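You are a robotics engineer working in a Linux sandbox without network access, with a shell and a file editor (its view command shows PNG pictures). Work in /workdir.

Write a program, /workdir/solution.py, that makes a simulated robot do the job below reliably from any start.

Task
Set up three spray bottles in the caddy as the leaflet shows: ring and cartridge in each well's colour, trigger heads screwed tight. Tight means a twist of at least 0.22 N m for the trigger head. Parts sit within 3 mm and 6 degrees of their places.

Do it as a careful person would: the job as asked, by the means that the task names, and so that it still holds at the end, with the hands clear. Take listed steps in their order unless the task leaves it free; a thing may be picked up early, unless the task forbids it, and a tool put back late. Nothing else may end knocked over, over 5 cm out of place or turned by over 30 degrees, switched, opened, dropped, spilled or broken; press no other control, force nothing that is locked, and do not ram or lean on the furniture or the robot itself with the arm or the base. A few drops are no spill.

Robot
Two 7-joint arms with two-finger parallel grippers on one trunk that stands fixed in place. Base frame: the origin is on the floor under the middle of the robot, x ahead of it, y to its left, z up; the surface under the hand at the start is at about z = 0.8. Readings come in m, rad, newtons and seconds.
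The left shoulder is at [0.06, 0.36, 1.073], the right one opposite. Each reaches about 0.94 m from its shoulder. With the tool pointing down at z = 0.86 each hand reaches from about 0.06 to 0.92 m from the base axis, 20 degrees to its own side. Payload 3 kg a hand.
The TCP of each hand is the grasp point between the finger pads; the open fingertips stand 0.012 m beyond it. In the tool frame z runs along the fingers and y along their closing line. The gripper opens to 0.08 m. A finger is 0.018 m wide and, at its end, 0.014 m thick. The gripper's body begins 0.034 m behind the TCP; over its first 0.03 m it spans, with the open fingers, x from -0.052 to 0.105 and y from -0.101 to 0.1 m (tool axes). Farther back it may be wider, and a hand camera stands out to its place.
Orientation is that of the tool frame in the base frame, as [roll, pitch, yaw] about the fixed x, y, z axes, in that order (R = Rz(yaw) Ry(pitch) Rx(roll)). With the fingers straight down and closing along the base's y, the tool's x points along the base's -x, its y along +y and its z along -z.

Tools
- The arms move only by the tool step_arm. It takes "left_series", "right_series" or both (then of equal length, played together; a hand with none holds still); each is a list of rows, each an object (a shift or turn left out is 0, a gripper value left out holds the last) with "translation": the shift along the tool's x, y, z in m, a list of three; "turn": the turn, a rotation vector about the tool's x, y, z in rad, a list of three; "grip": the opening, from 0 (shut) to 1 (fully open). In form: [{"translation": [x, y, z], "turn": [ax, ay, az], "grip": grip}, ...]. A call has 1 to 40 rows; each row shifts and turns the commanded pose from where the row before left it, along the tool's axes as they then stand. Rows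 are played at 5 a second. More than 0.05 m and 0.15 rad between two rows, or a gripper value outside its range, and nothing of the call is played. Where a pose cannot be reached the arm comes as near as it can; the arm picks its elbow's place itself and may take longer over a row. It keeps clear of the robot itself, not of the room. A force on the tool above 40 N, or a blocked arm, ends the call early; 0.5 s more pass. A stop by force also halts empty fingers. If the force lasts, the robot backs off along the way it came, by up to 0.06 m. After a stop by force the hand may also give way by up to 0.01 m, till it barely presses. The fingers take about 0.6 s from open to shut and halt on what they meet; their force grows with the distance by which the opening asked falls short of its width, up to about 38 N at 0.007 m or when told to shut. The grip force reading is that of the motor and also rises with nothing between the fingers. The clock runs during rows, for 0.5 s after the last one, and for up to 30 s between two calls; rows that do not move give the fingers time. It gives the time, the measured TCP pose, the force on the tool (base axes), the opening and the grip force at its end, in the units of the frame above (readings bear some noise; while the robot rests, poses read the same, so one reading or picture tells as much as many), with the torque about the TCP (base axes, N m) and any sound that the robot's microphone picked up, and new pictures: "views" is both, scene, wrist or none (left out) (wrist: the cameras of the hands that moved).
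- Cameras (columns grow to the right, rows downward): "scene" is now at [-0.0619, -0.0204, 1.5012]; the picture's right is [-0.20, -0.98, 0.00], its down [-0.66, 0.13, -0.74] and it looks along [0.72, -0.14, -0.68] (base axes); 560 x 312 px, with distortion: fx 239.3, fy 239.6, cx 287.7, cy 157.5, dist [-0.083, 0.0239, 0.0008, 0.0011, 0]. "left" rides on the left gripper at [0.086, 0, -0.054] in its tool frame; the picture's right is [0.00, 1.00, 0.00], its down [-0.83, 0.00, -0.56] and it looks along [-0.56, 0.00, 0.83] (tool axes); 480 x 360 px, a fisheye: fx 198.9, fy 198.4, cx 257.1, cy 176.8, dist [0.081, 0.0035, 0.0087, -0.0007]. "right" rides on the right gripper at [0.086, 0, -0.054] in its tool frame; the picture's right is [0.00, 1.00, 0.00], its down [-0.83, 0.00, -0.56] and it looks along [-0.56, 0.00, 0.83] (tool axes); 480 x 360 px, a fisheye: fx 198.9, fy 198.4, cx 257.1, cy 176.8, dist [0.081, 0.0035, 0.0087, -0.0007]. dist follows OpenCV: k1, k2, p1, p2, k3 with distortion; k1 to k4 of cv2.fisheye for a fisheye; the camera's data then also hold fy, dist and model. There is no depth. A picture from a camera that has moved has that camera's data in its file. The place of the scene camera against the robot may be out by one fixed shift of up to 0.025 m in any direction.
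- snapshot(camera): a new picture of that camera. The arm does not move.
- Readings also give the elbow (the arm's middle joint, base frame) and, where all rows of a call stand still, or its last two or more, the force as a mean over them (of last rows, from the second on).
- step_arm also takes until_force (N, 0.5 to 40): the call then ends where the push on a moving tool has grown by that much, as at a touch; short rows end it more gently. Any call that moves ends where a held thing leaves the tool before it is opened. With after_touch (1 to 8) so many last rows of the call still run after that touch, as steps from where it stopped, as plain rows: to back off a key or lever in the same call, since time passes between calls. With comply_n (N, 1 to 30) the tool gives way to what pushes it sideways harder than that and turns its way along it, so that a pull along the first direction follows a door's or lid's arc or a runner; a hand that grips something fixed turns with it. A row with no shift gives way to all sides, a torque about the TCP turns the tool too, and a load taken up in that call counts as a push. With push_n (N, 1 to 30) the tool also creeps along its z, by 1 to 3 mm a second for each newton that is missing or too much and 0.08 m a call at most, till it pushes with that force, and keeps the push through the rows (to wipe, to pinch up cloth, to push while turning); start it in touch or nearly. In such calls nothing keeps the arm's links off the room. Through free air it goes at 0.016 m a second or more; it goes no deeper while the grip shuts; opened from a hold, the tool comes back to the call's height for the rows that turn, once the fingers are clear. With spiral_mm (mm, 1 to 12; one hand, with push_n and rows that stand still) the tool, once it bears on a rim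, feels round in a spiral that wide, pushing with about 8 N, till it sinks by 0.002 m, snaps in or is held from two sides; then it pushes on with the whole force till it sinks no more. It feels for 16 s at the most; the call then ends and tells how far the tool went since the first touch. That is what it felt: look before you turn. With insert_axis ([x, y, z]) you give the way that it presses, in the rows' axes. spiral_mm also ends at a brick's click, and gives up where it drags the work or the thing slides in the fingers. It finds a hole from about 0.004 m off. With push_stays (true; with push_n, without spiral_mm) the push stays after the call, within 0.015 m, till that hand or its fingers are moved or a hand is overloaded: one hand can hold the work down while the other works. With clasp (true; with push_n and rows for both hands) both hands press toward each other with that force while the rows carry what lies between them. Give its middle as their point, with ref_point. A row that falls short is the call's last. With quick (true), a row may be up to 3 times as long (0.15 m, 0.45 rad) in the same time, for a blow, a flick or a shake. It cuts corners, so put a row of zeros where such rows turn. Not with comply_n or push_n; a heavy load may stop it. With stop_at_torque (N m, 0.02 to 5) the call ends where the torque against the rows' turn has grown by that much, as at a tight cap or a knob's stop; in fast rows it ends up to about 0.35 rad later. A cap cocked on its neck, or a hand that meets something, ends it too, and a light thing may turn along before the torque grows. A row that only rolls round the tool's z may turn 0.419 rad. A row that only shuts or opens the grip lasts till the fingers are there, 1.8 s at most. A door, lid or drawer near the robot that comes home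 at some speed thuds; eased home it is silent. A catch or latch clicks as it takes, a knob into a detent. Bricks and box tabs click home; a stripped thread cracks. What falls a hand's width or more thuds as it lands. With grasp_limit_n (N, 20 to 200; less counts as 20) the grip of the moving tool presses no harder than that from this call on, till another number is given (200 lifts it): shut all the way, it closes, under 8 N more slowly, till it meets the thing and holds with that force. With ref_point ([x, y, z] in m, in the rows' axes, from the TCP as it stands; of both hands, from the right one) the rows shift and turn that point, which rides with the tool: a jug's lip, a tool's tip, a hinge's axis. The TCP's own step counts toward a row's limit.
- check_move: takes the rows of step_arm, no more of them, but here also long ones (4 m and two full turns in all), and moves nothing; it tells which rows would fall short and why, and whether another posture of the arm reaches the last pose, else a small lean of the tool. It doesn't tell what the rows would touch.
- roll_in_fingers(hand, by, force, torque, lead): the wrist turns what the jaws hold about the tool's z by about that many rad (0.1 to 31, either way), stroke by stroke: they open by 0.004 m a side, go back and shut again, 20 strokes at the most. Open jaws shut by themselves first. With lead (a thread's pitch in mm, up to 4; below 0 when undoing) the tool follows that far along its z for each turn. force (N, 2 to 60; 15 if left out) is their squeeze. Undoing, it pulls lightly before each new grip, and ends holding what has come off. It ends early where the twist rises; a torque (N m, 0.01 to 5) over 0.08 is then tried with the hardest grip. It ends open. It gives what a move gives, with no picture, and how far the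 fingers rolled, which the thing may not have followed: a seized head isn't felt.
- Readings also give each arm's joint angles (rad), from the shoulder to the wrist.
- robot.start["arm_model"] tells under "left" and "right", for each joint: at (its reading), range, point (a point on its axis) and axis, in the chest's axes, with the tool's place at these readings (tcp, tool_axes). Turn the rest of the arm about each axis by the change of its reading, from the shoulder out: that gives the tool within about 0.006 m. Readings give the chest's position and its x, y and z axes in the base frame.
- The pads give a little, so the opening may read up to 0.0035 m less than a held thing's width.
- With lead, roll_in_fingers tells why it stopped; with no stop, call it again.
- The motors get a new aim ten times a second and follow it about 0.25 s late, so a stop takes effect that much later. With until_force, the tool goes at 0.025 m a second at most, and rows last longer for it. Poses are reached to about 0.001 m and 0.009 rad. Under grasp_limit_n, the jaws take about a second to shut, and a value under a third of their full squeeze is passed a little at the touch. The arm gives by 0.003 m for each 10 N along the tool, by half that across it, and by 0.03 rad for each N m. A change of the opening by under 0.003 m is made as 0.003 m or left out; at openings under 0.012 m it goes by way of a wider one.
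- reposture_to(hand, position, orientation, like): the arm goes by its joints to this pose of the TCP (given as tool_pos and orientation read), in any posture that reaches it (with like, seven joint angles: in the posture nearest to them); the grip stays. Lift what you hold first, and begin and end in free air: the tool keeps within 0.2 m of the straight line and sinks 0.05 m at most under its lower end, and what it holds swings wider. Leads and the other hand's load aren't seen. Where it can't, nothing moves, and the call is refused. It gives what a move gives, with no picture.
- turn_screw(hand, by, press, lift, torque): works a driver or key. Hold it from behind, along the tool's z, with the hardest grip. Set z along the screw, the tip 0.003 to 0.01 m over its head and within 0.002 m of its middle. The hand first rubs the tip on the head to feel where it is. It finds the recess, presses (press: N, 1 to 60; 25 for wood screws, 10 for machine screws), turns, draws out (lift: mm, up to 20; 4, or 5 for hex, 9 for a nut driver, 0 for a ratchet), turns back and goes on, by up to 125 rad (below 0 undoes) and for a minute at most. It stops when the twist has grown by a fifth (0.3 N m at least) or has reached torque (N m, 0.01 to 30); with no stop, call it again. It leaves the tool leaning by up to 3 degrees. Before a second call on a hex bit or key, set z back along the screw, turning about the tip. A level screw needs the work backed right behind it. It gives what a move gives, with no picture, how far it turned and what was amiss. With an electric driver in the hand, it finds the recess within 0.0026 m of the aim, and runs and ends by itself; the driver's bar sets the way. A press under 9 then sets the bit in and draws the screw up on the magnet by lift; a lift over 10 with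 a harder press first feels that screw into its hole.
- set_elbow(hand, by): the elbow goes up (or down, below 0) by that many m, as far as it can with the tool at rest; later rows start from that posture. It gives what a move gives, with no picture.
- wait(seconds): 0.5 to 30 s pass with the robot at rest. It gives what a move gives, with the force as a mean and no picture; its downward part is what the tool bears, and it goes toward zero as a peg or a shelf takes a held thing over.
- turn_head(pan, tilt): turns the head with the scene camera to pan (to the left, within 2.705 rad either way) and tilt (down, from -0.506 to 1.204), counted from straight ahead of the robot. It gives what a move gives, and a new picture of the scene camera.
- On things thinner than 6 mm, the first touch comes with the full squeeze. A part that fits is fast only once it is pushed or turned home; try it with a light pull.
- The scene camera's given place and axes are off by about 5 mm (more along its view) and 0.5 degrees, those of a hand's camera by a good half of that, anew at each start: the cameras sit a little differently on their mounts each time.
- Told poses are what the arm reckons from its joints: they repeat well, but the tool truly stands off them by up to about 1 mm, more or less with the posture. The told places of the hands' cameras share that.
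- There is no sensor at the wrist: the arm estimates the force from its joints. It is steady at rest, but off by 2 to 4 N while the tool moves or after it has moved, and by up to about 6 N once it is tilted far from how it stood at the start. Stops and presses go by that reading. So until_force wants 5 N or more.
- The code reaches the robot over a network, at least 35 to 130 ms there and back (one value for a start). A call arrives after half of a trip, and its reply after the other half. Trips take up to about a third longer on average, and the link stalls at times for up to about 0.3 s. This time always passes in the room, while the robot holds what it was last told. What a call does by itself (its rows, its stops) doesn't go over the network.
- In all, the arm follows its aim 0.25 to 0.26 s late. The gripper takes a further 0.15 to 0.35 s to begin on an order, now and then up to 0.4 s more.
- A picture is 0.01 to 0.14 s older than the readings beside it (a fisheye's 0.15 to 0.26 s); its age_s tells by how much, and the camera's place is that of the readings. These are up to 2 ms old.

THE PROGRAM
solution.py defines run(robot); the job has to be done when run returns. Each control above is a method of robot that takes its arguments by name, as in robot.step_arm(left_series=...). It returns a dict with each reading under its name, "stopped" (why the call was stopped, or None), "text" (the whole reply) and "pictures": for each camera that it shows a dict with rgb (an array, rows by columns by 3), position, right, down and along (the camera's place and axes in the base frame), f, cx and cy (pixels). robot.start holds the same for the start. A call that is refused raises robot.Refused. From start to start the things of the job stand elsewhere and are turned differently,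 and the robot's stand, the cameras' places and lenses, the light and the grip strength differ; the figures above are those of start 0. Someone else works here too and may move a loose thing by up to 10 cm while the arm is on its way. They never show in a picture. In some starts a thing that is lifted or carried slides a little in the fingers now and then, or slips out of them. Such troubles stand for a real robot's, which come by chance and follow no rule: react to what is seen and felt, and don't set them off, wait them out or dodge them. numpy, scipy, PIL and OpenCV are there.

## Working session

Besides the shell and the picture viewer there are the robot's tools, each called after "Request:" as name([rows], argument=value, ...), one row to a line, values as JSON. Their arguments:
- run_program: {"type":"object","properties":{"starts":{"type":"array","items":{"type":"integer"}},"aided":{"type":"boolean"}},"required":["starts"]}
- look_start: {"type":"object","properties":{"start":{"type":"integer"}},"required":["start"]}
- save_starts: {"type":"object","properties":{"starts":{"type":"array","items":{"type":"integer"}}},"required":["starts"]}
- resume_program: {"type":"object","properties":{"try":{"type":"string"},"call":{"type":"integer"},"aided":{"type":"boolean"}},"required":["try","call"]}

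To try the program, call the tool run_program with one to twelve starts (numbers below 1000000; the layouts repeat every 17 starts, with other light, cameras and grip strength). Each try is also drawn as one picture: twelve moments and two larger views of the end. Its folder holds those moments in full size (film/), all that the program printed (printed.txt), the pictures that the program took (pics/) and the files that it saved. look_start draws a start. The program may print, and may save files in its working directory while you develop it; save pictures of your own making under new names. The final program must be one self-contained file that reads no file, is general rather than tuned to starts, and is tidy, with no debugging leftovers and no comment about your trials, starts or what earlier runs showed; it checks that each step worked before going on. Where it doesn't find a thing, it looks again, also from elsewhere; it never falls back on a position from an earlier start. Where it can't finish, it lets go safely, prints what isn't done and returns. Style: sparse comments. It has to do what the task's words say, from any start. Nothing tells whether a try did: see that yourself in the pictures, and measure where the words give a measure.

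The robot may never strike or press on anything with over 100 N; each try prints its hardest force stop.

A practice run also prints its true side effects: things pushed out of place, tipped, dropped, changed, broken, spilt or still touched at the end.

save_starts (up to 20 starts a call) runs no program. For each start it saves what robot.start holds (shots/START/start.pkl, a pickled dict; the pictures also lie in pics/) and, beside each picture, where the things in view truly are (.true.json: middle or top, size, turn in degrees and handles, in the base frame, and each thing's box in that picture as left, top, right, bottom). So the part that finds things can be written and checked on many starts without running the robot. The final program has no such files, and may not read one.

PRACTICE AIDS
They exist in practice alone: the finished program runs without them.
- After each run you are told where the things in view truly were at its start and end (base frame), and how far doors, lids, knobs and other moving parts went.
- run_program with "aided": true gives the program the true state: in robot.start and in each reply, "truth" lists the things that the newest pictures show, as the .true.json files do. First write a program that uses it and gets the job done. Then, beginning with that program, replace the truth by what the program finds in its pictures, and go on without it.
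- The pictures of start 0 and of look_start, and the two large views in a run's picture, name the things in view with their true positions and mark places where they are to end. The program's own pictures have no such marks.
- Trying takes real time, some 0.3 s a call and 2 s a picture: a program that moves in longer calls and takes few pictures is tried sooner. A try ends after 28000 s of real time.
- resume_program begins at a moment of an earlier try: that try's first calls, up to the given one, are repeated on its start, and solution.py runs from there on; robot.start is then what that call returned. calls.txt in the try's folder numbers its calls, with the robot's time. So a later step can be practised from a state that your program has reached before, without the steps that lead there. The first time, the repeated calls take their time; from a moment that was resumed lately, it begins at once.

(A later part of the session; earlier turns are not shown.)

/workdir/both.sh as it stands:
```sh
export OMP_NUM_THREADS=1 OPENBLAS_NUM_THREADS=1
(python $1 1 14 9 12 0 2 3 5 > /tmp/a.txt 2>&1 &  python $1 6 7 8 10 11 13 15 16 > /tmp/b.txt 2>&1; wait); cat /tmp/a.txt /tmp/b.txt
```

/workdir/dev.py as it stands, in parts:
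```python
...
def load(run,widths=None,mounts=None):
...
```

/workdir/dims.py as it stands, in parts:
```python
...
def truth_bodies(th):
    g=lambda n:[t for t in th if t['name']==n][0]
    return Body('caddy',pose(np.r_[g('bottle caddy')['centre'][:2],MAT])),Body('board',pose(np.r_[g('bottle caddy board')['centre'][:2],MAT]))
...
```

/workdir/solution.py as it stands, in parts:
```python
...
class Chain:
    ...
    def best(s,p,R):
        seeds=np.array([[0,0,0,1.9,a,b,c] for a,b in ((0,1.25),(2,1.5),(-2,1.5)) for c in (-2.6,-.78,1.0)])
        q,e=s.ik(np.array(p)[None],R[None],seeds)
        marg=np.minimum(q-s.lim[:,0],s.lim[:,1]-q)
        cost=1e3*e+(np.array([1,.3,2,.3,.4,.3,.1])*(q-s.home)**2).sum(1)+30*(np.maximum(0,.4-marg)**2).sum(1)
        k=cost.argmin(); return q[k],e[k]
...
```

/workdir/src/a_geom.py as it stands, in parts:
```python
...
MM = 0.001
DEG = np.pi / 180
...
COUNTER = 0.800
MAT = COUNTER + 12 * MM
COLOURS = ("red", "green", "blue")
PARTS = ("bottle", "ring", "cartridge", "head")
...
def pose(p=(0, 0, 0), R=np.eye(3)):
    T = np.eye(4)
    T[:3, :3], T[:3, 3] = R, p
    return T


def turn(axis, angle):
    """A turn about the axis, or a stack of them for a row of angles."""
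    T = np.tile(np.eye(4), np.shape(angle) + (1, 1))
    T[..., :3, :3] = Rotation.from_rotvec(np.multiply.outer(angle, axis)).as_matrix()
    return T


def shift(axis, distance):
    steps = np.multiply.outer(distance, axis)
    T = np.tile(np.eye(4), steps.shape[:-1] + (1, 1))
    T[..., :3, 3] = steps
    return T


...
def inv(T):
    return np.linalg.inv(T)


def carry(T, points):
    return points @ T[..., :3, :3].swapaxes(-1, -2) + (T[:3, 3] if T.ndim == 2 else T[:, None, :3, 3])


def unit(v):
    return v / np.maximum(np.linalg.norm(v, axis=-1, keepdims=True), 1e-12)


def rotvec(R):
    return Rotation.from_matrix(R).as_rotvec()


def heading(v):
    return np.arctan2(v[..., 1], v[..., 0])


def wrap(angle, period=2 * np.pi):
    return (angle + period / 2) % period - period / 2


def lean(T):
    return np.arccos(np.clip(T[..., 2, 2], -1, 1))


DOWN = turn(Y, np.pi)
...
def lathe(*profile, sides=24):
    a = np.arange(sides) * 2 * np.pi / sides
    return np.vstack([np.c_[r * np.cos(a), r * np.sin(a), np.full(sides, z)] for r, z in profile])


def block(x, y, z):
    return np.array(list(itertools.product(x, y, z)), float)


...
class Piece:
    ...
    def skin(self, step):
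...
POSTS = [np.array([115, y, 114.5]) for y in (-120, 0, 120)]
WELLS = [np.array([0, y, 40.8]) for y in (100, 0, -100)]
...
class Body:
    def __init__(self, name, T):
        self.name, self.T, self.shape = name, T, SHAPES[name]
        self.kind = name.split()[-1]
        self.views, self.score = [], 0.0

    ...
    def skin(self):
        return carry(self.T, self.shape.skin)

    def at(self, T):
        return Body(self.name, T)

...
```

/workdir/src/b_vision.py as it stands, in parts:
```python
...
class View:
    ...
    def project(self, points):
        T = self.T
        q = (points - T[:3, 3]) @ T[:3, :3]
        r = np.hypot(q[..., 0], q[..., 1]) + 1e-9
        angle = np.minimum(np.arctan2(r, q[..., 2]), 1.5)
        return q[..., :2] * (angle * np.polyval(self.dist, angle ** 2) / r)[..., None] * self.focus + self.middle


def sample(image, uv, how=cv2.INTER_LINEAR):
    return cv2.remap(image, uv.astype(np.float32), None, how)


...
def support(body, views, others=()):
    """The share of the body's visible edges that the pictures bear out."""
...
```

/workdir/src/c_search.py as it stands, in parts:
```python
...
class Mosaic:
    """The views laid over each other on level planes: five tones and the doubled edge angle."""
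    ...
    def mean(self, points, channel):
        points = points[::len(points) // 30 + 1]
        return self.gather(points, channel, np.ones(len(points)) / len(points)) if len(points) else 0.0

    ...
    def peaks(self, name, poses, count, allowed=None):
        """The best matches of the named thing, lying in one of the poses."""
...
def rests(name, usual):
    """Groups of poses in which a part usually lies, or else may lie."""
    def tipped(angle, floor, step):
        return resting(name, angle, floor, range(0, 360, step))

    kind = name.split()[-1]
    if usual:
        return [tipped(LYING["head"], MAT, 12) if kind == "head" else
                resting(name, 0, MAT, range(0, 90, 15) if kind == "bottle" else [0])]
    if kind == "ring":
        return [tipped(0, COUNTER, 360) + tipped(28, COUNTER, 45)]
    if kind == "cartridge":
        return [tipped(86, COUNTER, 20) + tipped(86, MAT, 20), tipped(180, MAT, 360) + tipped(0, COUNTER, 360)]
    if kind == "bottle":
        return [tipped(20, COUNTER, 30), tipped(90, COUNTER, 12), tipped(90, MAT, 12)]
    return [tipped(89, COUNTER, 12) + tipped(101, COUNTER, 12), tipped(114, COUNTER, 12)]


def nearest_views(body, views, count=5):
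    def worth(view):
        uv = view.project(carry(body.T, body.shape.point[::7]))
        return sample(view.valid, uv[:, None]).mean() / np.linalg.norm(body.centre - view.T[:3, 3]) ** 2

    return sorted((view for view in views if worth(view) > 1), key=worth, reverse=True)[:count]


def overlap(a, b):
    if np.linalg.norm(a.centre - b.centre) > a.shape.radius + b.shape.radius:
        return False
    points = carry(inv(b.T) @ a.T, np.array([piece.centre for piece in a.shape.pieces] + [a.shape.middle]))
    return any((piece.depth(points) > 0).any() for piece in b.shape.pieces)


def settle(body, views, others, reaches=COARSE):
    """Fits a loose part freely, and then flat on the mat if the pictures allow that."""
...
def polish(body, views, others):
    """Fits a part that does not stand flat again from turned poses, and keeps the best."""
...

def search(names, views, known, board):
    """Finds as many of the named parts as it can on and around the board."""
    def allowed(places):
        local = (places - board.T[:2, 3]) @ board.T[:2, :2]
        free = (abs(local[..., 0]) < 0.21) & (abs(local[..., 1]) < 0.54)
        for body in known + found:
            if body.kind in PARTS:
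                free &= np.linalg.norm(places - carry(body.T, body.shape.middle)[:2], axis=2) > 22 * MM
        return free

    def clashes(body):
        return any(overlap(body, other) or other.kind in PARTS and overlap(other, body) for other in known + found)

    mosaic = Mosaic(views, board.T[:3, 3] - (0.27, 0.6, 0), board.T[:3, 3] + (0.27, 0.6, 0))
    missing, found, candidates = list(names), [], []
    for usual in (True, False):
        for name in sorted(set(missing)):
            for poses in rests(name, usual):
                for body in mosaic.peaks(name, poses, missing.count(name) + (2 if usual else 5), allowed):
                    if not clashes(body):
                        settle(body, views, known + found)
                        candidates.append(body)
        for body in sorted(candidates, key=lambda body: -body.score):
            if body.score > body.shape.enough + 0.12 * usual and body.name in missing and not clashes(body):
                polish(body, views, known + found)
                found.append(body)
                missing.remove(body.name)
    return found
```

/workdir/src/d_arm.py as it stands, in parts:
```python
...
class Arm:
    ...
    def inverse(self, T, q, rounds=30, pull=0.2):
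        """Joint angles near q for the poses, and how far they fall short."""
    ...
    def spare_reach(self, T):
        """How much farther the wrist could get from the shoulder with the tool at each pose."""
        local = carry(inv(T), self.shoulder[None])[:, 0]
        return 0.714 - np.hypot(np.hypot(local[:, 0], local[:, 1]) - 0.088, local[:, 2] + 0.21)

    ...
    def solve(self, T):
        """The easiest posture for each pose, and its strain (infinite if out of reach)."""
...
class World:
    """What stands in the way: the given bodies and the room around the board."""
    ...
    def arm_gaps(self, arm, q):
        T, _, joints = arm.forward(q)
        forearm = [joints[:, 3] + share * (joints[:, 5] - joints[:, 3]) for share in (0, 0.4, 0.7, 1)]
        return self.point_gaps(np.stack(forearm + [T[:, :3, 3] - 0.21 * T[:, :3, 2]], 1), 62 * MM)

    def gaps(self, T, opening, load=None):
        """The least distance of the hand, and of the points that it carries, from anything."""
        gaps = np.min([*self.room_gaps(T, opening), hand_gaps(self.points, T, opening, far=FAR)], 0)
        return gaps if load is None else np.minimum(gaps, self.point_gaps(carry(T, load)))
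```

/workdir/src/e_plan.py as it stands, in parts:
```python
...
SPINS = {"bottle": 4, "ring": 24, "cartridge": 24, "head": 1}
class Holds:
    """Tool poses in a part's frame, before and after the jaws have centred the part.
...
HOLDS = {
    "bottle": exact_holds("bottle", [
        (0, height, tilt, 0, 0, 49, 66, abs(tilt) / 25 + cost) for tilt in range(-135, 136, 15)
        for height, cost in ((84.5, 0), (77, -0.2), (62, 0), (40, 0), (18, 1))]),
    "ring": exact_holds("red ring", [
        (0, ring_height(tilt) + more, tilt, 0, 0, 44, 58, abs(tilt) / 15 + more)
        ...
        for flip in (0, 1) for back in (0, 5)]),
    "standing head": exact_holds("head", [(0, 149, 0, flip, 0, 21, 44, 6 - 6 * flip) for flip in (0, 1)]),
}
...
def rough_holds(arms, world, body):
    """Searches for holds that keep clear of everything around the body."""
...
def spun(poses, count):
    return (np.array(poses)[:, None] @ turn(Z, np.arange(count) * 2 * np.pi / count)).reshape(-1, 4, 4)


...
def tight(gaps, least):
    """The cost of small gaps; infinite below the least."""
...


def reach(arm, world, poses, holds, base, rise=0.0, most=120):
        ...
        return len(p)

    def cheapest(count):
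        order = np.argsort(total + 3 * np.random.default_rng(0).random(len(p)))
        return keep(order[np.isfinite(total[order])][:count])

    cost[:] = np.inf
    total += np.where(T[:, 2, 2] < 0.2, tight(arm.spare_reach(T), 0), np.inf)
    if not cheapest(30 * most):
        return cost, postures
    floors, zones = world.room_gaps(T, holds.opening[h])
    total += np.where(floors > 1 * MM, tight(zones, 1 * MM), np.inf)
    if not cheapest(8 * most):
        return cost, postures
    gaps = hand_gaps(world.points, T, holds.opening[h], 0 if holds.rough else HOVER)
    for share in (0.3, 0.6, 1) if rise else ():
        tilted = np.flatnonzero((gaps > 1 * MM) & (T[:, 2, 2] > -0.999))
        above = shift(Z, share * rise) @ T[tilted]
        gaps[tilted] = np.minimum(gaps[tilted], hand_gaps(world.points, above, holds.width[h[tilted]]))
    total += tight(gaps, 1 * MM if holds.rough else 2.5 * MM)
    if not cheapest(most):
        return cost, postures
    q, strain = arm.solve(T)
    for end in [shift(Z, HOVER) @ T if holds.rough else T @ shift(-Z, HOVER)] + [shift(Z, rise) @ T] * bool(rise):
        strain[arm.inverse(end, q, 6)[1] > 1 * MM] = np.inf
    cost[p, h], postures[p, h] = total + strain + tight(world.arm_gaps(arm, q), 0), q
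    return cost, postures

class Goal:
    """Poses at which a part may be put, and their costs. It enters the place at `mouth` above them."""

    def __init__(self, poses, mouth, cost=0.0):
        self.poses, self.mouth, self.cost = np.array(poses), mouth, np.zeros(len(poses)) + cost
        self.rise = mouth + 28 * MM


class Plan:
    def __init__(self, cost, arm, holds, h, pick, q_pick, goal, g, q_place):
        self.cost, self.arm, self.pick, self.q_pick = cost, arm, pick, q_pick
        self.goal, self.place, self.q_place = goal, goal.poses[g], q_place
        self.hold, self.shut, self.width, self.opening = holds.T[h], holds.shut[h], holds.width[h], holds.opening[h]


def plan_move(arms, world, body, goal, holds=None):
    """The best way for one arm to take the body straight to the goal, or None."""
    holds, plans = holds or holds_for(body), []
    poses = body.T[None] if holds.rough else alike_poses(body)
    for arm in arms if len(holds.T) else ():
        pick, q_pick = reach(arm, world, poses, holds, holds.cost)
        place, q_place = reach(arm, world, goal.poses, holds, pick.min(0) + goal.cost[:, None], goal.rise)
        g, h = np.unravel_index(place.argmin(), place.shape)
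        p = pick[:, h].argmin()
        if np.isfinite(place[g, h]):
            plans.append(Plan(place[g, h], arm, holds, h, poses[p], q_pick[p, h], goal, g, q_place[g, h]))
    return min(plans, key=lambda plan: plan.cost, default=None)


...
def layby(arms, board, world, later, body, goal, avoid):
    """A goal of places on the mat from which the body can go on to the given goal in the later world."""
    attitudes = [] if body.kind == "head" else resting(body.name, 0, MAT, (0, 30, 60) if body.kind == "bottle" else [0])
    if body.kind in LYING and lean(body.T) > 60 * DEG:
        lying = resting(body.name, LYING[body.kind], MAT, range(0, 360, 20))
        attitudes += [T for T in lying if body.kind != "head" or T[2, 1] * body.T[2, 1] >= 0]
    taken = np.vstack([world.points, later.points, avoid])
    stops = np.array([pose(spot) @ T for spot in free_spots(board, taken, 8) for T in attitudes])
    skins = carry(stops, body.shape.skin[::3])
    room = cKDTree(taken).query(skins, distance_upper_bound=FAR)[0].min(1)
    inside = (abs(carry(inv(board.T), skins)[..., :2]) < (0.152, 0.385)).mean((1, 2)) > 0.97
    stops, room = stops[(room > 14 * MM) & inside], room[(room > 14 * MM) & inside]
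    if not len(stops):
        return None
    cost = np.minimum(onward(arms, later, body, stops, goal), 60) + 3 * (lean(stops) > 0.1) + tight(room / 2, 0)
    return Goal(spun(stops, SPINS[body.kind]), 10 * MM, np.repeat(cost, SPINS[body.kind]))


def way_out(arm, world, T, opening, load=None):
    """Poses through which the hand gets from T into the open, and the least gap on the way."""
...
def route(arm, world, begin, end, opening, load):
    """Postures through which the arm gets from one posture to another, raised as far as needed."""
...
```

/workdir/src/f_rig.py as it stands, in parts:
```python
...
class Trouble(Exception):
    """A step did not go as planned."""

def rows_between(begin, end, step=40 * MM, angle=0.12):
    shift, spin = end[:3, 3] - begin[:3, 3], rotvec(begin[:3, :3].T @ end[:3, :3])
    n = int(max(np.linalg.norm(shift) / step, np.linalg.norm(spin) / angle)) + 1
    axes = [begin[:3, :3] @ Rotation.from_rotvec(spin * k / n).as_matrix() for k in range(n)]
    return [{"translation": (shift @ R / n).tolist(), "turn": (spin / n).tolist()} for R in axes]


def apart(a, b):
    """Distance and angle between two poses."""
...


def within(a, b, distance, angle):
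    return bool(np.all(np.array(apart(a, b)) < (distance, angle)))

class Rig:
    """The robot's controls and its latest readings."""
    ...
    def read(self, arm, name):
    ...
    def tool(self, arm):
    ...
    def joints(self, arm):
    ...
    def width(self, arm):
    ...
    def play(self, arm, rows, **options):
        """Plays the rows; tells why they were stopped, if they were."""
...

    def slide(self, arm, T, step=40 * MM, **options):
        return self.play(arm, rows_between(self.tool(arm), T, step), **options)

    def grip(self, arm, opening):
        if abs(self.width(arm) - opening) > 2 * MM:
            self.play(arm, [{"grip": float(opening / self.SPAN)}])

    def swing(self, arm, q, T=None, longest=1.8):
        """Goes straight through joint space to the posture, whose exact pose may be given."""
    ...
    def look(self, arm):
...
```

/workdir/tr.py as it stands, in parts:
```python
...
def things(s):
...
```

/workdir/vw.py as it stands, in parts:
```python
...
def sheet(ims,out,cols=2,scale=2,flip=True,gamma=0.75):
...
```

```bash
cd /workdir
sed -i 's/return 0.714 - np.hypot/return 0.717 - np.hypot/' src/d_arm.py && sed -i 's/tight(gaps, 1 \* MM if holds.rough/tight(gaps, -1 * MM if holds.rough/' src/e_plan.py
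export OMP_NUM_THREADS=1; cat > t13.py <<'E'
from dims import *
import tr
for s in map(int,sys.argv[1:]):
    V,M,th=load(s); c,b=truth_bodies(th); t0=time.time(); o=f'{s}:'
    m=Mosaic(V[:1],(.35,-.6),(.95,.25))
    def rep(x,y): return f' [{np.round((x.T-y.T)[:2,3]*1000).astype(int)} {wrap(heading(x.T[:3,0])-heading(y.T[:3,0]))/DEG:.0f} s{x.score:.2f}]'
    for x in m.peaks('board',[turn(Z,a*DEG)@pose(MAT*Z) for a in (-4,0,4)],2):
        fit([x],V[:1],FLAT,COARSE,[c]); x.score=support(x,V[:1],[c]); o+=rep(x,b)
    o+=f' {time.time()-t0:.0f}s'; t0=time.time()
    fit([c,b],V,FLAT,COARSE,mounts=list(M.values()))
    l=([t for t in tr.things(s) if 'leaflet' in t['name']] or [dict(centre=b.T[:3,3]+(0,.65,0),yaw=-90)])[0]; l=Body('leaflet',pose(np.r_[l['centre'][:2],COUNTER])@turn(Z,(l['yaw']+90)*DEG))
    L=[]
    VL=[v for v in V if v.hand=='left']
    for dx in (-.04,0,.04):
        for dy in (.62,.65,.68):
            for a in (-12,0,12):
                x=Body('leaflet',pose(np.r_[b.T[:2,3]+(dx,dy),COUNTER])@turn(Z,a*DEG)); fit([x],VL,FLAT*3,(20,14,9,6,4)); x.score=support(x,VL); L.append(x)
    L.sort(key=lambda x:-x.score); o+=' L'+''.join(rep(x,l) for x in L[:3])+f' n{sum(np.linalg.norm(x.T-L[0].T)<.02 for x in L)} {time.time()-t0:.0f}s'
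    # labels
    g=np.array([[(x,y,40.8) for y in np.arange(-140,141,4.)] for x in np.arange(36,-37,-2.)])*MM
    P=carry(c.T,g.reshape(-1,3)); tot=0;w=0
    for v in nearest_views(c,V):
        uv=v.project(P)[:,None]; k=sample(v.valid,uv)[:,0]; tot=tot+sample(v.rgb,uv)[:,0]*k[:,None]; w=w+k
    cv2.imwrite(f'/tmp/lab{s}.png',cv2.resize((np.clip(tot/np.maximum(w,1e-6)[:,None],0,1)*255).reshape(g.shape).astype(np.uint8)[:,::-1,::-1],None,fx=6,fy=3))
    print(o,flush=True)
E
sh both.sh t13.py; python -c "
from vw import *
sheet([f'/tmp/lab{s}.png' for s in (0,1,2,3,5,6,7,8,9,10,11,12)],'v/a.png',3,1,flip=False,gamma=1)"
```

```text
1: [[  3 -12] 0 s0.42] [[2 5] 0 s0.38] 1s L [[-2  3] -0 s0.56] [[-2  3] -0 s0.56] [[-2  3] -0 s0.54] n3 6s
14: [[-3  0] -0 s0.73] [[ -3 -28] -0 s0.40] 1s L [[0 0] 0 s0.66] [[0 0] 0 s0.63] [[10  1] -2 s0.37] n2 6s
9: [[ 0 -4] 0 s0.71] [[  1 -60] 0 s0.36] 1s L [[-2  1] 0 s0.60] [[-3  1] 0 s0.60] [[-2  1] 0 s0.59] n4 6s
12: [[-4 -2] 0 s0.52] [[-1  9] -0 s0.38] 1s L [[3 0] 0 s0.67] [[3 0] 0 s0.67] [[10  1] -1 s0.51] n3 6s
0: [[-1  1] -0 s0.64] [[ -1 121] -0 s0.48] 0s L [[2 0] 0 s0.59] [[1 5] 0 s0.44] [[15  1] -3 s0.32] n2 6s
2: [[-7 -1] -0 s0.63] [[ -6 119] -0 s0.48] 1s L [[15 50] -8 s0.32] [[22 72] 2 s0.32] [[ 71 -38] -1 s0.32] n1 5s
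3: [[  1 -11] -0 s0.40] [[ 1 10] -0 s0.36] 1s L [[-2  0] 0 s0.66] [[-2  0] 0 s0.66] [[-2  0] 0 s0.66] n8 5s
5: [[-3 -2] -0 s0.53] [[ 0 12] -0 s0.34] 1s L [[0 1] 0 s0.64] [[0 1] 0 s0.64] [[0 1] 0 s0.63] n7 6s
6: [[-2 -1] -0 s0.50] [[  0 -30] 0 s0.35] 1s L [[0 1] -0 s0.65] [[0 1] -0 s0.65] [[0 1] -0 s0.65] n4 6s
7: [[ 4 70] -0 s0.33] [[ 2 -2] -0 s0.52] 1s L [[-1  2] 0 s0.56] [[3 2] -1 s0.43] [[15  1] -4 s0.36] n1 6s
8: [[-8  1] -0 s0.40] [[  -3 -122] 0 s0.29] 1s L [[0 1] -0 s0.63] [[0 1] -0 s0.63] [[0 1] -0 s0.63] n6 6s
10: [[-3  0] 0 s0.46] [[ 1 19] 0 s0.31] 1s L [[-2  0] 1 s0.63] [[-2  0] 1 s0.63] [[-1 -1] 0 s0.59] n8 6s
11: [[ 0 -2] 0 s0.70] [[ 0 16] 0 s0.43] 1s L [[0 1] -0 s0.66] [[1 1] -1 s0.59] [[4 1] -1 s0.52] n2 5s
13: [[-2 -4] -0 s0.42] [[ 3 19] -0 s0.32] 1s L [[-1  2] 0 s0.59] [[2 3] -1 s0.46] [[6 4] -2 s0.40] n1 6s
15: [[-5 -6] 0 s0.38] [[-4 11] 0 s0.35] 1s L [[-17  -3] 4 s0.66] [[-17  -2] 4 s0.65] [[-17  -2] 4 s0.65] n3 5s
16: [[-4 -3] 0 s0.47] [[  -3 -123] 1 s0.42] 1s L [[3 2] 0 s0.60] [[3 2] 0 s0.60] [[3 2] 0 s0.60] n10 5s
```

```bash
cd /workdir && ls -la src v/a.png
```

```text
-rw-r--r-- 1 agent agent 540445 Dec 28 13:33 v/a.png

src:
total 80
drwxr-xr-x  2 agent agent  4096 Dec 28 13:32 .
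drwxr-xr-x 11 agent agent  4096 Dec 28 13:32 ..
-rw-r--r--  1 agent agent 10337 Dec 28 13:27 a_geom.py
-rw-r--r--  1 agent agent  8857 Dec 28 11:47 b_vision.py
-rw-r--r--  1 agent agent  9255 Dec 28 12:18 c_search.py
-rw-r--r--  1 agent agent  8831 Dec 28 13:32 d_arm.py
-rw-r--r--  1 agent agent 14118 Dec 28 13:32 e_plan.py
-rw-r--r--  1 agent agent  3310 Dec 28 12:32 f_rig.py
-rw-r--r--  1 agent agent  3349 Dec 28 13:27 g_scene.py
```

View /workdir/v/a.png

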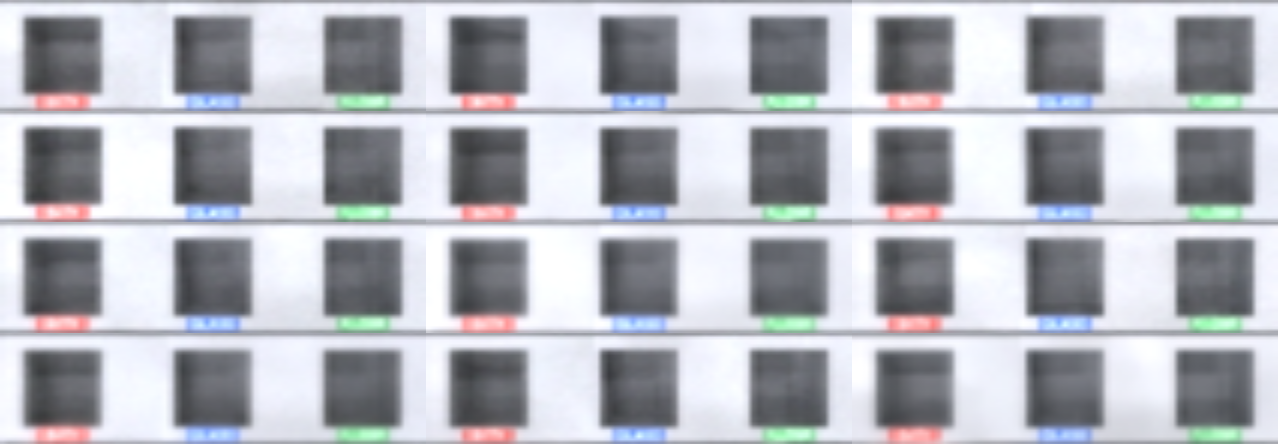

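```bash
cd /workdir && df -h . | tail -1 && python - <<'E'
p='/workdir/src/c_search.py'; s=open(p).read()
a=s.index('def search(')
s=s[:a]+'''def search(names, views, known, board, around=None):
    """Finds as many of the named parts as it can; also gives the best of the rejected guesses."""
    def allowed(places):
        local = (places - board.T[:2, 3]) @ board.T[:2, :2]
        free = (abs(local[..., 0]) < 0.215) & (abs(local[..., 1]) < 0.56)
        for body in known + found:
            if body.kind in PARTS:
                free &= np.linalg.norm(places - carry(body.T, body.shape.middle)[:2], axis=2) > 22 * MM
        return free

    def fits_in(body):
        return body.name in missing and not any(
            overlap(body, other) or other.kind in PARTS and overlap(other, body) for other in known + found)

    middle, span = (board.T[:3, 3], (0.27, 0.6, 0)) if around is None else (around, (0.2, 0.2, 0))
    mosaic = Mosaic(views, middle - span, middle + span)
    missing, found, candidates = list(names), [], []
    for usual in (True, False):
        for name in sorted(set(missing)):
            for poses in rests(name, usual):
                for body in mosaic.peaks(name, poses, missing.count(name) + (2 if usual else 4), allowed):
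                    if fits_in(body):
                        settle(body, views, known + found)
                        candidates.append(body)
        candidates.sort(key=lambda body: -body.score)
        for body in candidates:
            if body.score > body.shape.enough + 0.12 * usual and fits_in(body):
                polish(body, views, known + found)
                found.append(body)
                missing.remove(body.name)
    return found, [body for body in candidates if fits_in(body)]


def locate(body, views, others=(), span=0.2, yaws=range(-40, 41, 4)):
    """Fits the caddy or the board, searching around its last pose if it is not there. Tells if it was found."""
    def guesses():
        yield body.at(body.T)
        poses = [pose(MAT * Z, body.T[:3, :3]) @ turn(Z, yaw * DEG) for yaw in yaws]
        reach = span + body.shape.radius
        yield from Mosaic(views, body.T[:3, 3] - reach, body.T[:3, 3] + reach).peaks(body.name, poses, 4)

    for guess in guesses():
        fit([guess], views, FLAT, COARSE, others)
        if support(guess, views, others) > body.shape.enough:
            body.T = guess.T
            return True
    return False


def locate_leaflet(board, views):
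    guesses = [Body("leaflet", board.T @ pose((x, y, COUNTER - MAT)) @ turn(Z, yaw * DEG))
               for x in (-0.04, 0, 0.04) for y in (0.62, 0.65, 0.68) for yaw in (-12, -4, 4, 12)]
    for guess in guesses:
        fit([guess], views, 3 * FLAT, (20, 14, 9, 6, 4))
        guess.score = support(guess, views)
    return max(guesses, key=lambda guess: guess.score)


def read_labels(caddy, views):
    """Turns the caddy's frame so that the labels lie at its -x, and gives the colour of each well."""
    patch, readings = block((-33, -31, -29), range(-14, 15, 2), [0]), []
    for T in (caddy.T, caddy.T @ turn(Z, np.pi)):
        tints = np.zeros((len(WELLS), len(COLOURS)))
        for view, (k, well) in itertools.product(views, enumerate(WELLS)):
            uv = view.project(carry(T, (patch + well) * MM))[:, None]
            tints[k] += (sample(view.tones[..., :3], uv)[:, 0] * sample(view.valid, uv)).mean(0) / len(views)
        readings += [(tints[range(3), order].min(), T, order) for order in itertools.permutations(range(3))]
    tint, caddy.T, order = max(readings, key=lambda reading: reading[0])
    return [COLOURS[k] for k in order] if tint > 0.02 else None
'''
s=s.replace("return [tipped(89, COUNTER, 12) + tipped(101, COUNTER, 12), tipped(114, COUNTER, 12)]","return [tipped(101, MAT, 12), tipped(89, COUNTER, 12) + tipped(101, COUNTER, 12), tipped(114, COUNTER, 12)]")
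open(p,'w').write(s)

p='/workdir/src/f_rig.py'; s=open(p).read()
a=s.index('    def slide(self'); b=s.index('    def grip(')
s=s[:a]+'''    def slide(self, arm, poses, steps=40 * MM, **options):
        """Moves the tool straight from pose to pose, in rows as long as the steps."""
        legs = zip([self.tool(arm), *poses], poses, np.broadcast_to(steps, len(poses)))
        return self.play(arm, [row for leg in legs for row in rows_between(*leg)], **options)

'''+s[b:]
s=s.replace("def rows_between(begin, end, step=40 * MM, angle=0.12):","def rows_between(begin, end, step, angle=0.12):")
s=s.replace('''    shift, spin = end[:3, 3] - begin[:3, 3], rotvec(begin[:3, :3].T @ end[:3, :3])
    n = int(max(np.linalg.norm(shift) / step, np.linalg.norm(spin) / angle)) + 1''','''    way, spin = end[:3, 3] - begin[:3, 3], rotvec(begin[:3, :3].T @ end[:3, :3])
    n = int(max(np.linalg.norm(way) / step, np.linalg.norm(spin) / angle)) + 1''').replace("(shift @ R / n)","(way @ R / n)")
open(p,'w').write(s)
E
cat > src/g_scene.py <<'E'


# ---------------------------------------------------------------- what is where

NAMES = ["bottle"] * 3 + ["head"] * 3 + [f"{colour} {kind}" for kind in ("ring", "cartridge") for colour in COLOURS]
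SEAT = {"bottle": 4 * MM, "ring": 86.4 * MM, "cartridge": 70.2 * MM, "head": 9 * MM}
MOUTH = {"bottle": 37 * MM, "ring": 30 * MM, "cartridge": 32 * MM, "head": 105 * MM, "post": 110.5 * MM}
THREAD_TRAVEL, CARTRIDGE_DROP = 5 * MM, 14 * MM
LEAFLET_SIDE = [(-0.25, 0.25), (0.4, 1), (-1, 0.26)]


def standing(body):
    return body.kind == "head" and lean(body.T) < 30 * DEG


class Well:
    """A well of the caddy, its colour, and the parts that sit in it."""

    def __init__(self, caddy, place, colour):
        self.caddy, self.place, self.colour, self.parts = caddy, place, colour, {}

    def seat(self, kind):
        T = self.caddy.T @ pose(self.place * (MM, MM, 0) + SEAT["bottle"] * Z)
        if "bottle" in self.parts:
            T[:3, 3] = self.parts["bottle"].T[:3, 3]
        return T if kind == "bottle" else T @ shift(Z, SEAT[kind]) @ turn(Z, np.pi * (kind == "head"))

    def name(self, kind):
        return f"{self.colour} {kind}" if kind in ("ring", "cartridge") else kind


class Scene:
    def __init__(self, board, caddy):
        self.board, self.caddy = board, caddy
        self.fixed, self.loose, self.wells, self.zones = [caddy], [], [], [LEAFLET_SIDE]
        self.thread = 616 * DEG  # a head's turn from the first touch till it is tight

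    def seated(self):
        return [part for well in self.wells for part in well.parts.values()]

    def bodies(self, *but):
        return [body for body in self.fixed + self.seated() + self.loose if body not in but]

    def missing(self, *held):
        names = list(NAMES)
        for body in self.seated() + self.loose + list(held):
            names.remove(body.name)
        return names

    def stage(self):
        """The kind of part whose turn it is, or None when all are in."""
        return next((kind for kind in PARTS if any(kind not in well.parts for well in self.wells)), None)

    def move_caddy(self, T):
        change = T @ inv(self.caddy.T)
        for body in [self.caddy] + self.seated():
            body.T = change @ body.T

    def world(self, *but):
        return World(self.board, self.bodies(*but), self.zones)

    def later(self, body):
        """The world as it will be when it is the body's turn."""
        if body.kind == self.stage():
            return self.world(body)
        stage = PARTS.index(body.kind)
        filled = [Body(well.name(kind), well.seat(kind)) for well in self.wells for kind in PARTS[:stage]]
        waiting = [other for other in self.loose if other is not body and PARTS.index(other.kind) >= stage]
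        return World(self.board, self.fixed + filled + waiting, self.zones)

    def post_poses(self):
        return [self.board.T @ pose(post * (MM, MM, 0) + 4 * MM * Z) for post in POSTS]

    def post_goal(self, arms, world):
        """The free posts in which a head can be stood and then taken from above."""
        taken = [body.T for body in self.loose if standing(body)]
        poses = spun([T for T in self.post_poses() if all(apart(T, other)[0] > 30 * MM for other in taken)], 24)
        holds = HOLDS["standing head"]
        cost = np.min([reach(arm, world, poses, holds, holds.cost, MOUTH["post"])[0].min(1) for arm in arms], 0)
        return Goal("post", poses, MOUTH["post"], cost)

    def goal_for(self, arms, world, body):
        """Where the body has to go next. A lying head is stood in a post, to be taken from above."""
        if body.kind == "head" and not standing(body):
            return self.post_goal(arms, world)
        release = {"head": shift(Z, THREAD_TRAVEL) @ turn(Z, self.thread), "cartridge": shift(Z, CARTRIDGE_DROP)}
        poses = [well.seat(body.kind) @ release.get(body.kind, pose()) for well in self.wells
                 if well.name(body.kind) == body.name and body.kind not in well.parts]
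        return Goal("well", spun(poses, SPINS[body.kind]), MOUTH[body.kind])

    def layby_for(self, arms, body, avoid=()):
        later = self.later(body)
        others = np.vstack([np.empty((0, 3)), *avoid])
        return layby(arms, self.board, self.world(body), later, body, self.goal_for(arms, later, body), others)

    def well_at(self, T):
        return min(self.wells, key=lambda well: np.linalg.norm((well.seat("bottle") - T)[:2, 3]))
E
python - <<'E'
p='/workdir/src/e_plan.py'; s=open(p).read()
s=s.replace('''    def __init__(self, poses, mouth, cost=0.0):
        self.poses, self.mouth, self.cost = np.array(poses), mouth, np.zeros(len(poses)) + cost
        self.rise = mouth + 28 * MM''','''    def __init__(self, kind, poses, mouth, cost=0.0):
        self.kind, self.poses, self.cost = kind, np.array(poses), np.zeros(len(poses)) + cost
        self.mouth, self.rise = mouth, mouth + 28 * MM''').replace('return Goal(spun(stops','return Goal("mat", spun(stops')
s=s.replace('''    def __init__(self, cost, arm, holds, h, pick, q_pick, goal, g, q_place):
        self.cost, self.arm, self.pick, self.q_pick = cost, arm, pick, q_pick
''','''    def __init__(self, body, cost, arm, holds, h, pick, q_pick, goal, g, q_place):
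        self.body, self.cost, self.arm, self.pick, self.q_pick, self.rough = body, cost, arm, pick, q_pick, holds.rough
''').replace("Plan(place[g, h], arm, holds, h, poses[p], q_pick[p, h], goal, g, q_place[g, h])","Plan(body, place[g, h], arm, holds, h, poses[p], q_pick[p, h], goal, g, q_place[g, h])")
s=s.replace("    return min(plans, key=lambda plan: plan.cost, default=None)\n","    return cheapest(plans)\n").replace("def cheapest(count):","def best(count):").replace("not cheapest(","not best(")
s=s.replace("def plan_move(","def cheapest(plans):\n    return min(filter(None, plans), key=lambda plan: plan.cost, default=None)\n\n\ndef plan_move(")
s=s.replace("for arm in arms if len(holds.T) else ():","for arm in arms if goal and len(goal.poses) and len(holds.T) else ():")
open(p,'w').write(s)
p='/workdir/src/a_geom.py'; s=open(p).read()
s=s.replace("self.views, self.score = [], 0.0","self.views, self.score, self.moves = [], 0.0, 0")
open(p,'w').write(s)
E
cat > src/h_eyes.py <<'E'


# ---------------------------------------------------------------- getting about and looking

# Board frame: where the hands look from (x, y, height over the mat, yaw in degrees).
SURVEY = {"right": ((0.02, 0, 0.25, 180), (0, -0.22, 0.25, 90), (-0.05, 0, 0.25, 0), (-0.03, -0.3, 0.25, 0),
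                    (0, -0.27, 0.25, -90)),
          "left": ((-0.07, 0.36, 0.3, 90), (0.02, 0.3, 0.3, 180), (-0.12, 0.42, 0.3, 0), (-0.08, 0.08, 0.25, -20),
                   (-0.02, 0.2, 0.27, -90))}
SEATED = np.array([2 * MM, 2 * MM, 0.1 * MM, 0.05 * DEG, 0.05 * DEG, 0.1 * DEG])


class Scout:
    """Moves the hands clear of what is known, and keeps the scene up to date."""

    def __init__(self, robot):
        self.rig = Rig(robot)
        self.arms = self.rig.arms
        self.scene = None
        self.plan = self.grip = None  # the plan under way, and the pose of its part in the tool frame

    def held(self):
        return [] if self.grip is None else [self.plan.body]

    def load(self, arm):
        if self.grip is not None and arm is self.plan.arm:
            return carry(self.grip, self.plan.body.shape.skin[::4])
        return None

    def go(self, arm, T, q):
        begin, stops = self.rig.joints(arm), [q]
        if self.scene:
            stops = route(arm, self.scene.world(), begin, q, self.rig.width(arm), self.load(arm))
        if not stops:
            raise Trouble(f"there is no clear way for the {arm.side} arm")
        for via in stops[:-1]:
            self.rig.swing(arm, via)
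        self.rig.swing(arm, q, T)

    def park(self, arm):
        T = pose((0.3, np.sign(arm.shoulder[1]) * 0.45, 1.25)) @ DOWN
        if not within(self.rig.tool(arm), T, 20 * MM, 0.2):
            self.go(arm, T, arm.solve(T[None])[0][0])

    def travel(self, arm, T, near):
        """Takes the tool to the pose, in a posture near the given one, with the other arm out of the way."""
        for other in self.arms:
            if other is not arm:
                self.park(other)
        self.go(arm, T, arm.inverse(T[None], near[None], 15, 0)[0][0])

    def view_from(self, arms, place, yaw):
        """Looks down from the place, higher or leaning where it has to. Gives a list of one view or none."""
        for higher, tilt, arm in itertools.product((0, 0.07), (0, 12, 24, 36), arms):
            sideways = unit(np.cross(place - arm.shoulder, Z))
            T = pose(place + higher * Z) @ turn(sideways, tilt * DEG) @ turn(Z, yaw) @ DOWN
            q, strain = arm.solve(T[None])
            if not np.isfinite(strain[0]) or arm.spare_reach(T[None])[0] < 10 * MM:
                continue
            if self.scene:
                world = self.scene.world()
                if min(world.gaps(T[None], Rig.SPAN, self.load(arm))[0], world.arm_gaps(arm, q)[0]) < 15 * MM:
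                    continue
            self.travel(arm, T, q[0])
            return [self.rig.look(arm)]
        return []

    def views_around(self, point):
        arms = [self.plan.arm] if self.held() else sorted(self.arms, key=lambda arm: abs(arm.shoulder[1] - point[1]))
        height = MAT + (0.33 if self.held() else 0.21)
        return [view for yaw in np.array((-90, 0, 90, 180)) * DEG for view in self.view_from(
            arms, np.r_[point[:2] - 0.04 * np.array([np.cos(yaw), np.sin(yaw)]), height], yaw)]

    def views_all_over(self):
        board = self.scene.board.T
        arms = sorted(self.arms, key=lambda arm: self.rig.tool(arm)[0, 3], reverse=True)
        return [view for arm in arms for *place, yaw in SURVEY[arm.side]
                for view in self.view_from([arm], carry(board, np.array(place)), heading(board[:3, 0]) + yaw * DEG)]

    def find_caddy(self):
        for arm in self.arms:
            self.rig.slide(arm, [shift(Z, max(1.18 - self.rig.tool(arm)[2, 3], 0)) @ self.rig.tool(arm)])
        for y in (-0.18, 0.05, -0.35):
            caddy, views = Body("caddy", pose((0.6, y, MAT))), self.view_from(self.arms, np.array([0.58, y, 1.22]), 0)
            if views and locate(caddy, views, yaws=range(-90, 90, 4), anew=True):
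                return caddy
        raise Trouble("the caddy is not to be seen")

    def survey(self):
        """Finds the caddy, the board, the leaflet and the parts, and corrects the cameras' mounts."""
        caddy = self.find_caddy()
        board = Body("board", pose(caddy.T[:3, 3] + 35 * MM * X))
        scene = self.scene = Scene(board, caddy)
        views = self.views_all_over()
        fit([caddy, board], views, FLAT, mounts=[arm.mount for arm in self.arms])
        if not (locate(caddy, views) and locate(board, views, [caddy], range(-8, 9, 2))):
            raise Trouble("the caddy and its board are not seen well enough")
        fit([caddy, board], views, FLAT, FINE, mounts=[arm.mount for arm in self.arms])
        colours = read_labels(caddy, nearest_views(caddy, views))
        if not colours:
            raise Trouble("the labels of the wells cannot be read")
        scene.wells = [Well(caddy, place, colour) for place, colour in zip(WELLS, colours)]
        leaflet = locate_leaflet(board, [view for view in views if view.mount is self.arms[1].mount])
        if leaflet.score > 0.45:
            scene.fixed, scene.zones = [caddy, leaflet], []
        self.find_parts(views)

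    def find_parts(self, views, around=None):
        """Searches the views for the missing parts, and takes a closer look at doubtful places."""
        def sift(near):
            found, guesses = search(scene.missing(*self.held()), views, [scene.board] + scene.bodies(), scene.board, near)
            scene.loose += found
            return guesses

        scene, visited = self.scene, []
        if scene.missing(*self.held()):
            for guess in sift(around):
                if (len(visited) < (4 if around is None else 0) and guess.name in scene.missing(*self.held())
                        and all(np.linalg.norm(guess.centre - point) > 0.1 for point in visited)):
                    visited.append(guess.centre)
                    views = views + self.views_around(guess.centre)
                    sift(guess.centre)

    def review(self, around=None):
        """Looks again around a point, or all over, and brings the scene up to date."""
        scene = self.scene
        views = self.views_all_over() if around is None else self.views_around(around)

        def in_sight(body, reach):
            return nearest_views(body, views) and (around is None or np.linalg.norm((body.centre - around)[:2]) < reach)

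        caddy, board = scene.caddy.at(scene.caddy.T), scene.board.at(scene.board.T)
        if in_sight(caddy, 0.25):
            if not locate(caddy, views, scene.bodies(scene.caddy)):
                raise Trouble("the caddy is not to be seen")
            scene.move_caddy(caddy.T)
        if locate(board, views, scene.bodies(), ()):
            scene.board.T = board.T
        for body in [body for body in scene.loose if in_sight(body, 0.17)]:
            settle(body, views, [scene.board] + scene.bodies(body))
            if body.score < body.shape.enough:
                scene.loose.remove(body)
        for well in scene.wells:
            for kind, body in list(well.parts.items())[-1:]:
                if in_sight(body, 0.17) and not self.sits(body, nearest_views(body, views)):
                    del well.parts[kind]
        if "head" in scene.missing(*self.held()):
            scene.loose += self.heads_in_posts(views)[:scene.missing(*self.held()).count("head")]
        self.find_parts(views, around)

    def heads_in_posts(self, views):
        scene, found = self.scene, []
        for post in scene.post_poses():
            if all(apart(post, body.T)[0] > 30 * MM for body in scene.loose if standing(body)):
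                guesses = [Body("head", T) for T in spun([post], 36)]
                near = nearest_views(guesses[0], views)
                head = max(guesses, key=lambda guess: support(guess, near, [scene.board]))
                settle(head, views, [scene.board] + scene.bodies())
                found += [head] * (head.score > head.shape.enough)
        return found

    def track(self, body, views, slack=FLAT):
        """The body's pose, corrected by the views; it has to be about where it was."""
        others = [other for other in [self.scene.board] + self.scene.bodies() if other is not body]
        others += [held.at(views[0].tool @ self.grip) for held in self.held()]
        seen = body.at(body.T)
        fit([seen], views, slack, COARSE, others)
        body.score = support(seen, views, others)
        return seen.T if body.score > body.shape.enough else None

    def sits(self, body, views):
        T = self.track(body, views, SEATED)
        return T is not None and apart(T, body.T)[0] < 3 * MM
E
python - <<'E'
p='/workdir/src/c_search.py'; s=open(p).read()
a=s.index('def locate(body'); b=s.index('    for guess in guesses():')
s=s[:a]+'''def locate(body, views, others=(), yaws=range(-40, 41, 4), anew=False):
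    """Fits the caddy or the board, searching around its pose if it is not there. Tells if it was found."""
    def guesses():
        if not anew:
            yield body.at(body.T)
        if yaws:
            poses = [pose(MAT * Z, body.T[:3, :3]) @ turn(Z, yaw * DEG) for yaw in yaws]
            span = 0.22 + body.shape.radius
            yield from Mosaic(views, body.T[:3, 3] - span, body.T[:3, 3] + span).peaks(body.name, poses, 4)

'''+s[b:]
open(p,'w').write(s)
E
cat > src/i_job.py <<'E'


# ---------------------------------------------------------------- the job

IN_HAND = np.array([4 * MM, 0.3 * MM, 4 * MM, 0.7 * DEG, 8 * DEG, 1 * DEG])
EASY = 24
TIGHT = 0.42
PATIENCE = 16


class Job(Scout):
    def __init__(self, robot):
        super().__init__(robot)
        self.focus = None  # where to look again after trouble
        self.clear = set()  # parts that the bottles will not shut in
        self.tries = 0  # of putting down the part in the hand

    def run(self):
        troubles, doubt = 0, False
        while troubles < PATIENCE and not (self.scene and self.scene.wells and self.scene.stage() is None):
            try:
                if not (self.scene and self.scene.wells):
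                    self.survey()
                elif doubt:
                    self.recover()
                elif self.held():
                    self.deliver()
                else:
                    self.take(self.choose())
                doubt = False
            except Trouble as trouble:
                print(f"Trying again: {trouble}.")
                troubles, doubt = troubles + 1, True
        self.finish()

    def recover(self):
        for arm in self.arms:
            if self.rig.tool(arm)[2, 3] < MAT + 0.3:
                self.withdraw(arm, check=False)
        if self.held() and not self.holding():
            self.grip = None
        point, self.focus = self.focus, None
        if point is not None or self.held():
            self.review(self.scene.caddy.centre if point is None else point)
        if not self.held() and (point is None or self.scene.missing()):
            self.review()

    def finish(self):
        for step in (self.let_go, lambda: self.park(self.arms[0]), lambda: self.park(self.arms[1])):
            try:
                step()
            except Trouble as trouble:
                print(f"While finishing: {trouble}.")
        if not (self.scene and self.scene.wells):
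            print("Not done: the caddy was not found, so nothing is set up.")
            return
        undone = [f"{kind} of the {well.colour} well" for kind in PARTS for well in self.scene.wells
                  if kind not in well.parts]
        print(f"Not done: {', '.join(undone)}." if undone else "All three bottles are set up.")

    def let_go(self):
        if self.held():
            self.tries = PATIENCE
            self.deliver()

    # Choosing the next move

    def choose(self):
        scene, kind = self.scene, self.scene.stage()
        self.focus = None
        if kind == "bottle":
            shut_in = [body for body in scene.loose if body.kind != kind and not self.stays_in_reach(body)]
            plan = next(filter(None, map(self.aside, shut_in)), None) or next(filter(None, map(self.unblock, shut_in)), None)
            if plan:
                return plan
        bodies = [body for body in scene.loose if body.kind == kind]
        bodies = list(filter(standing, bodies)) or bodies
        plan = cheapest(self.direct(body, scene.world(body)) for body in bodies)
        if not plan or plan.cost > EASY:
            plan = cheapest([plan] + [self.aside(body) for body in bodies if not standing(body)])
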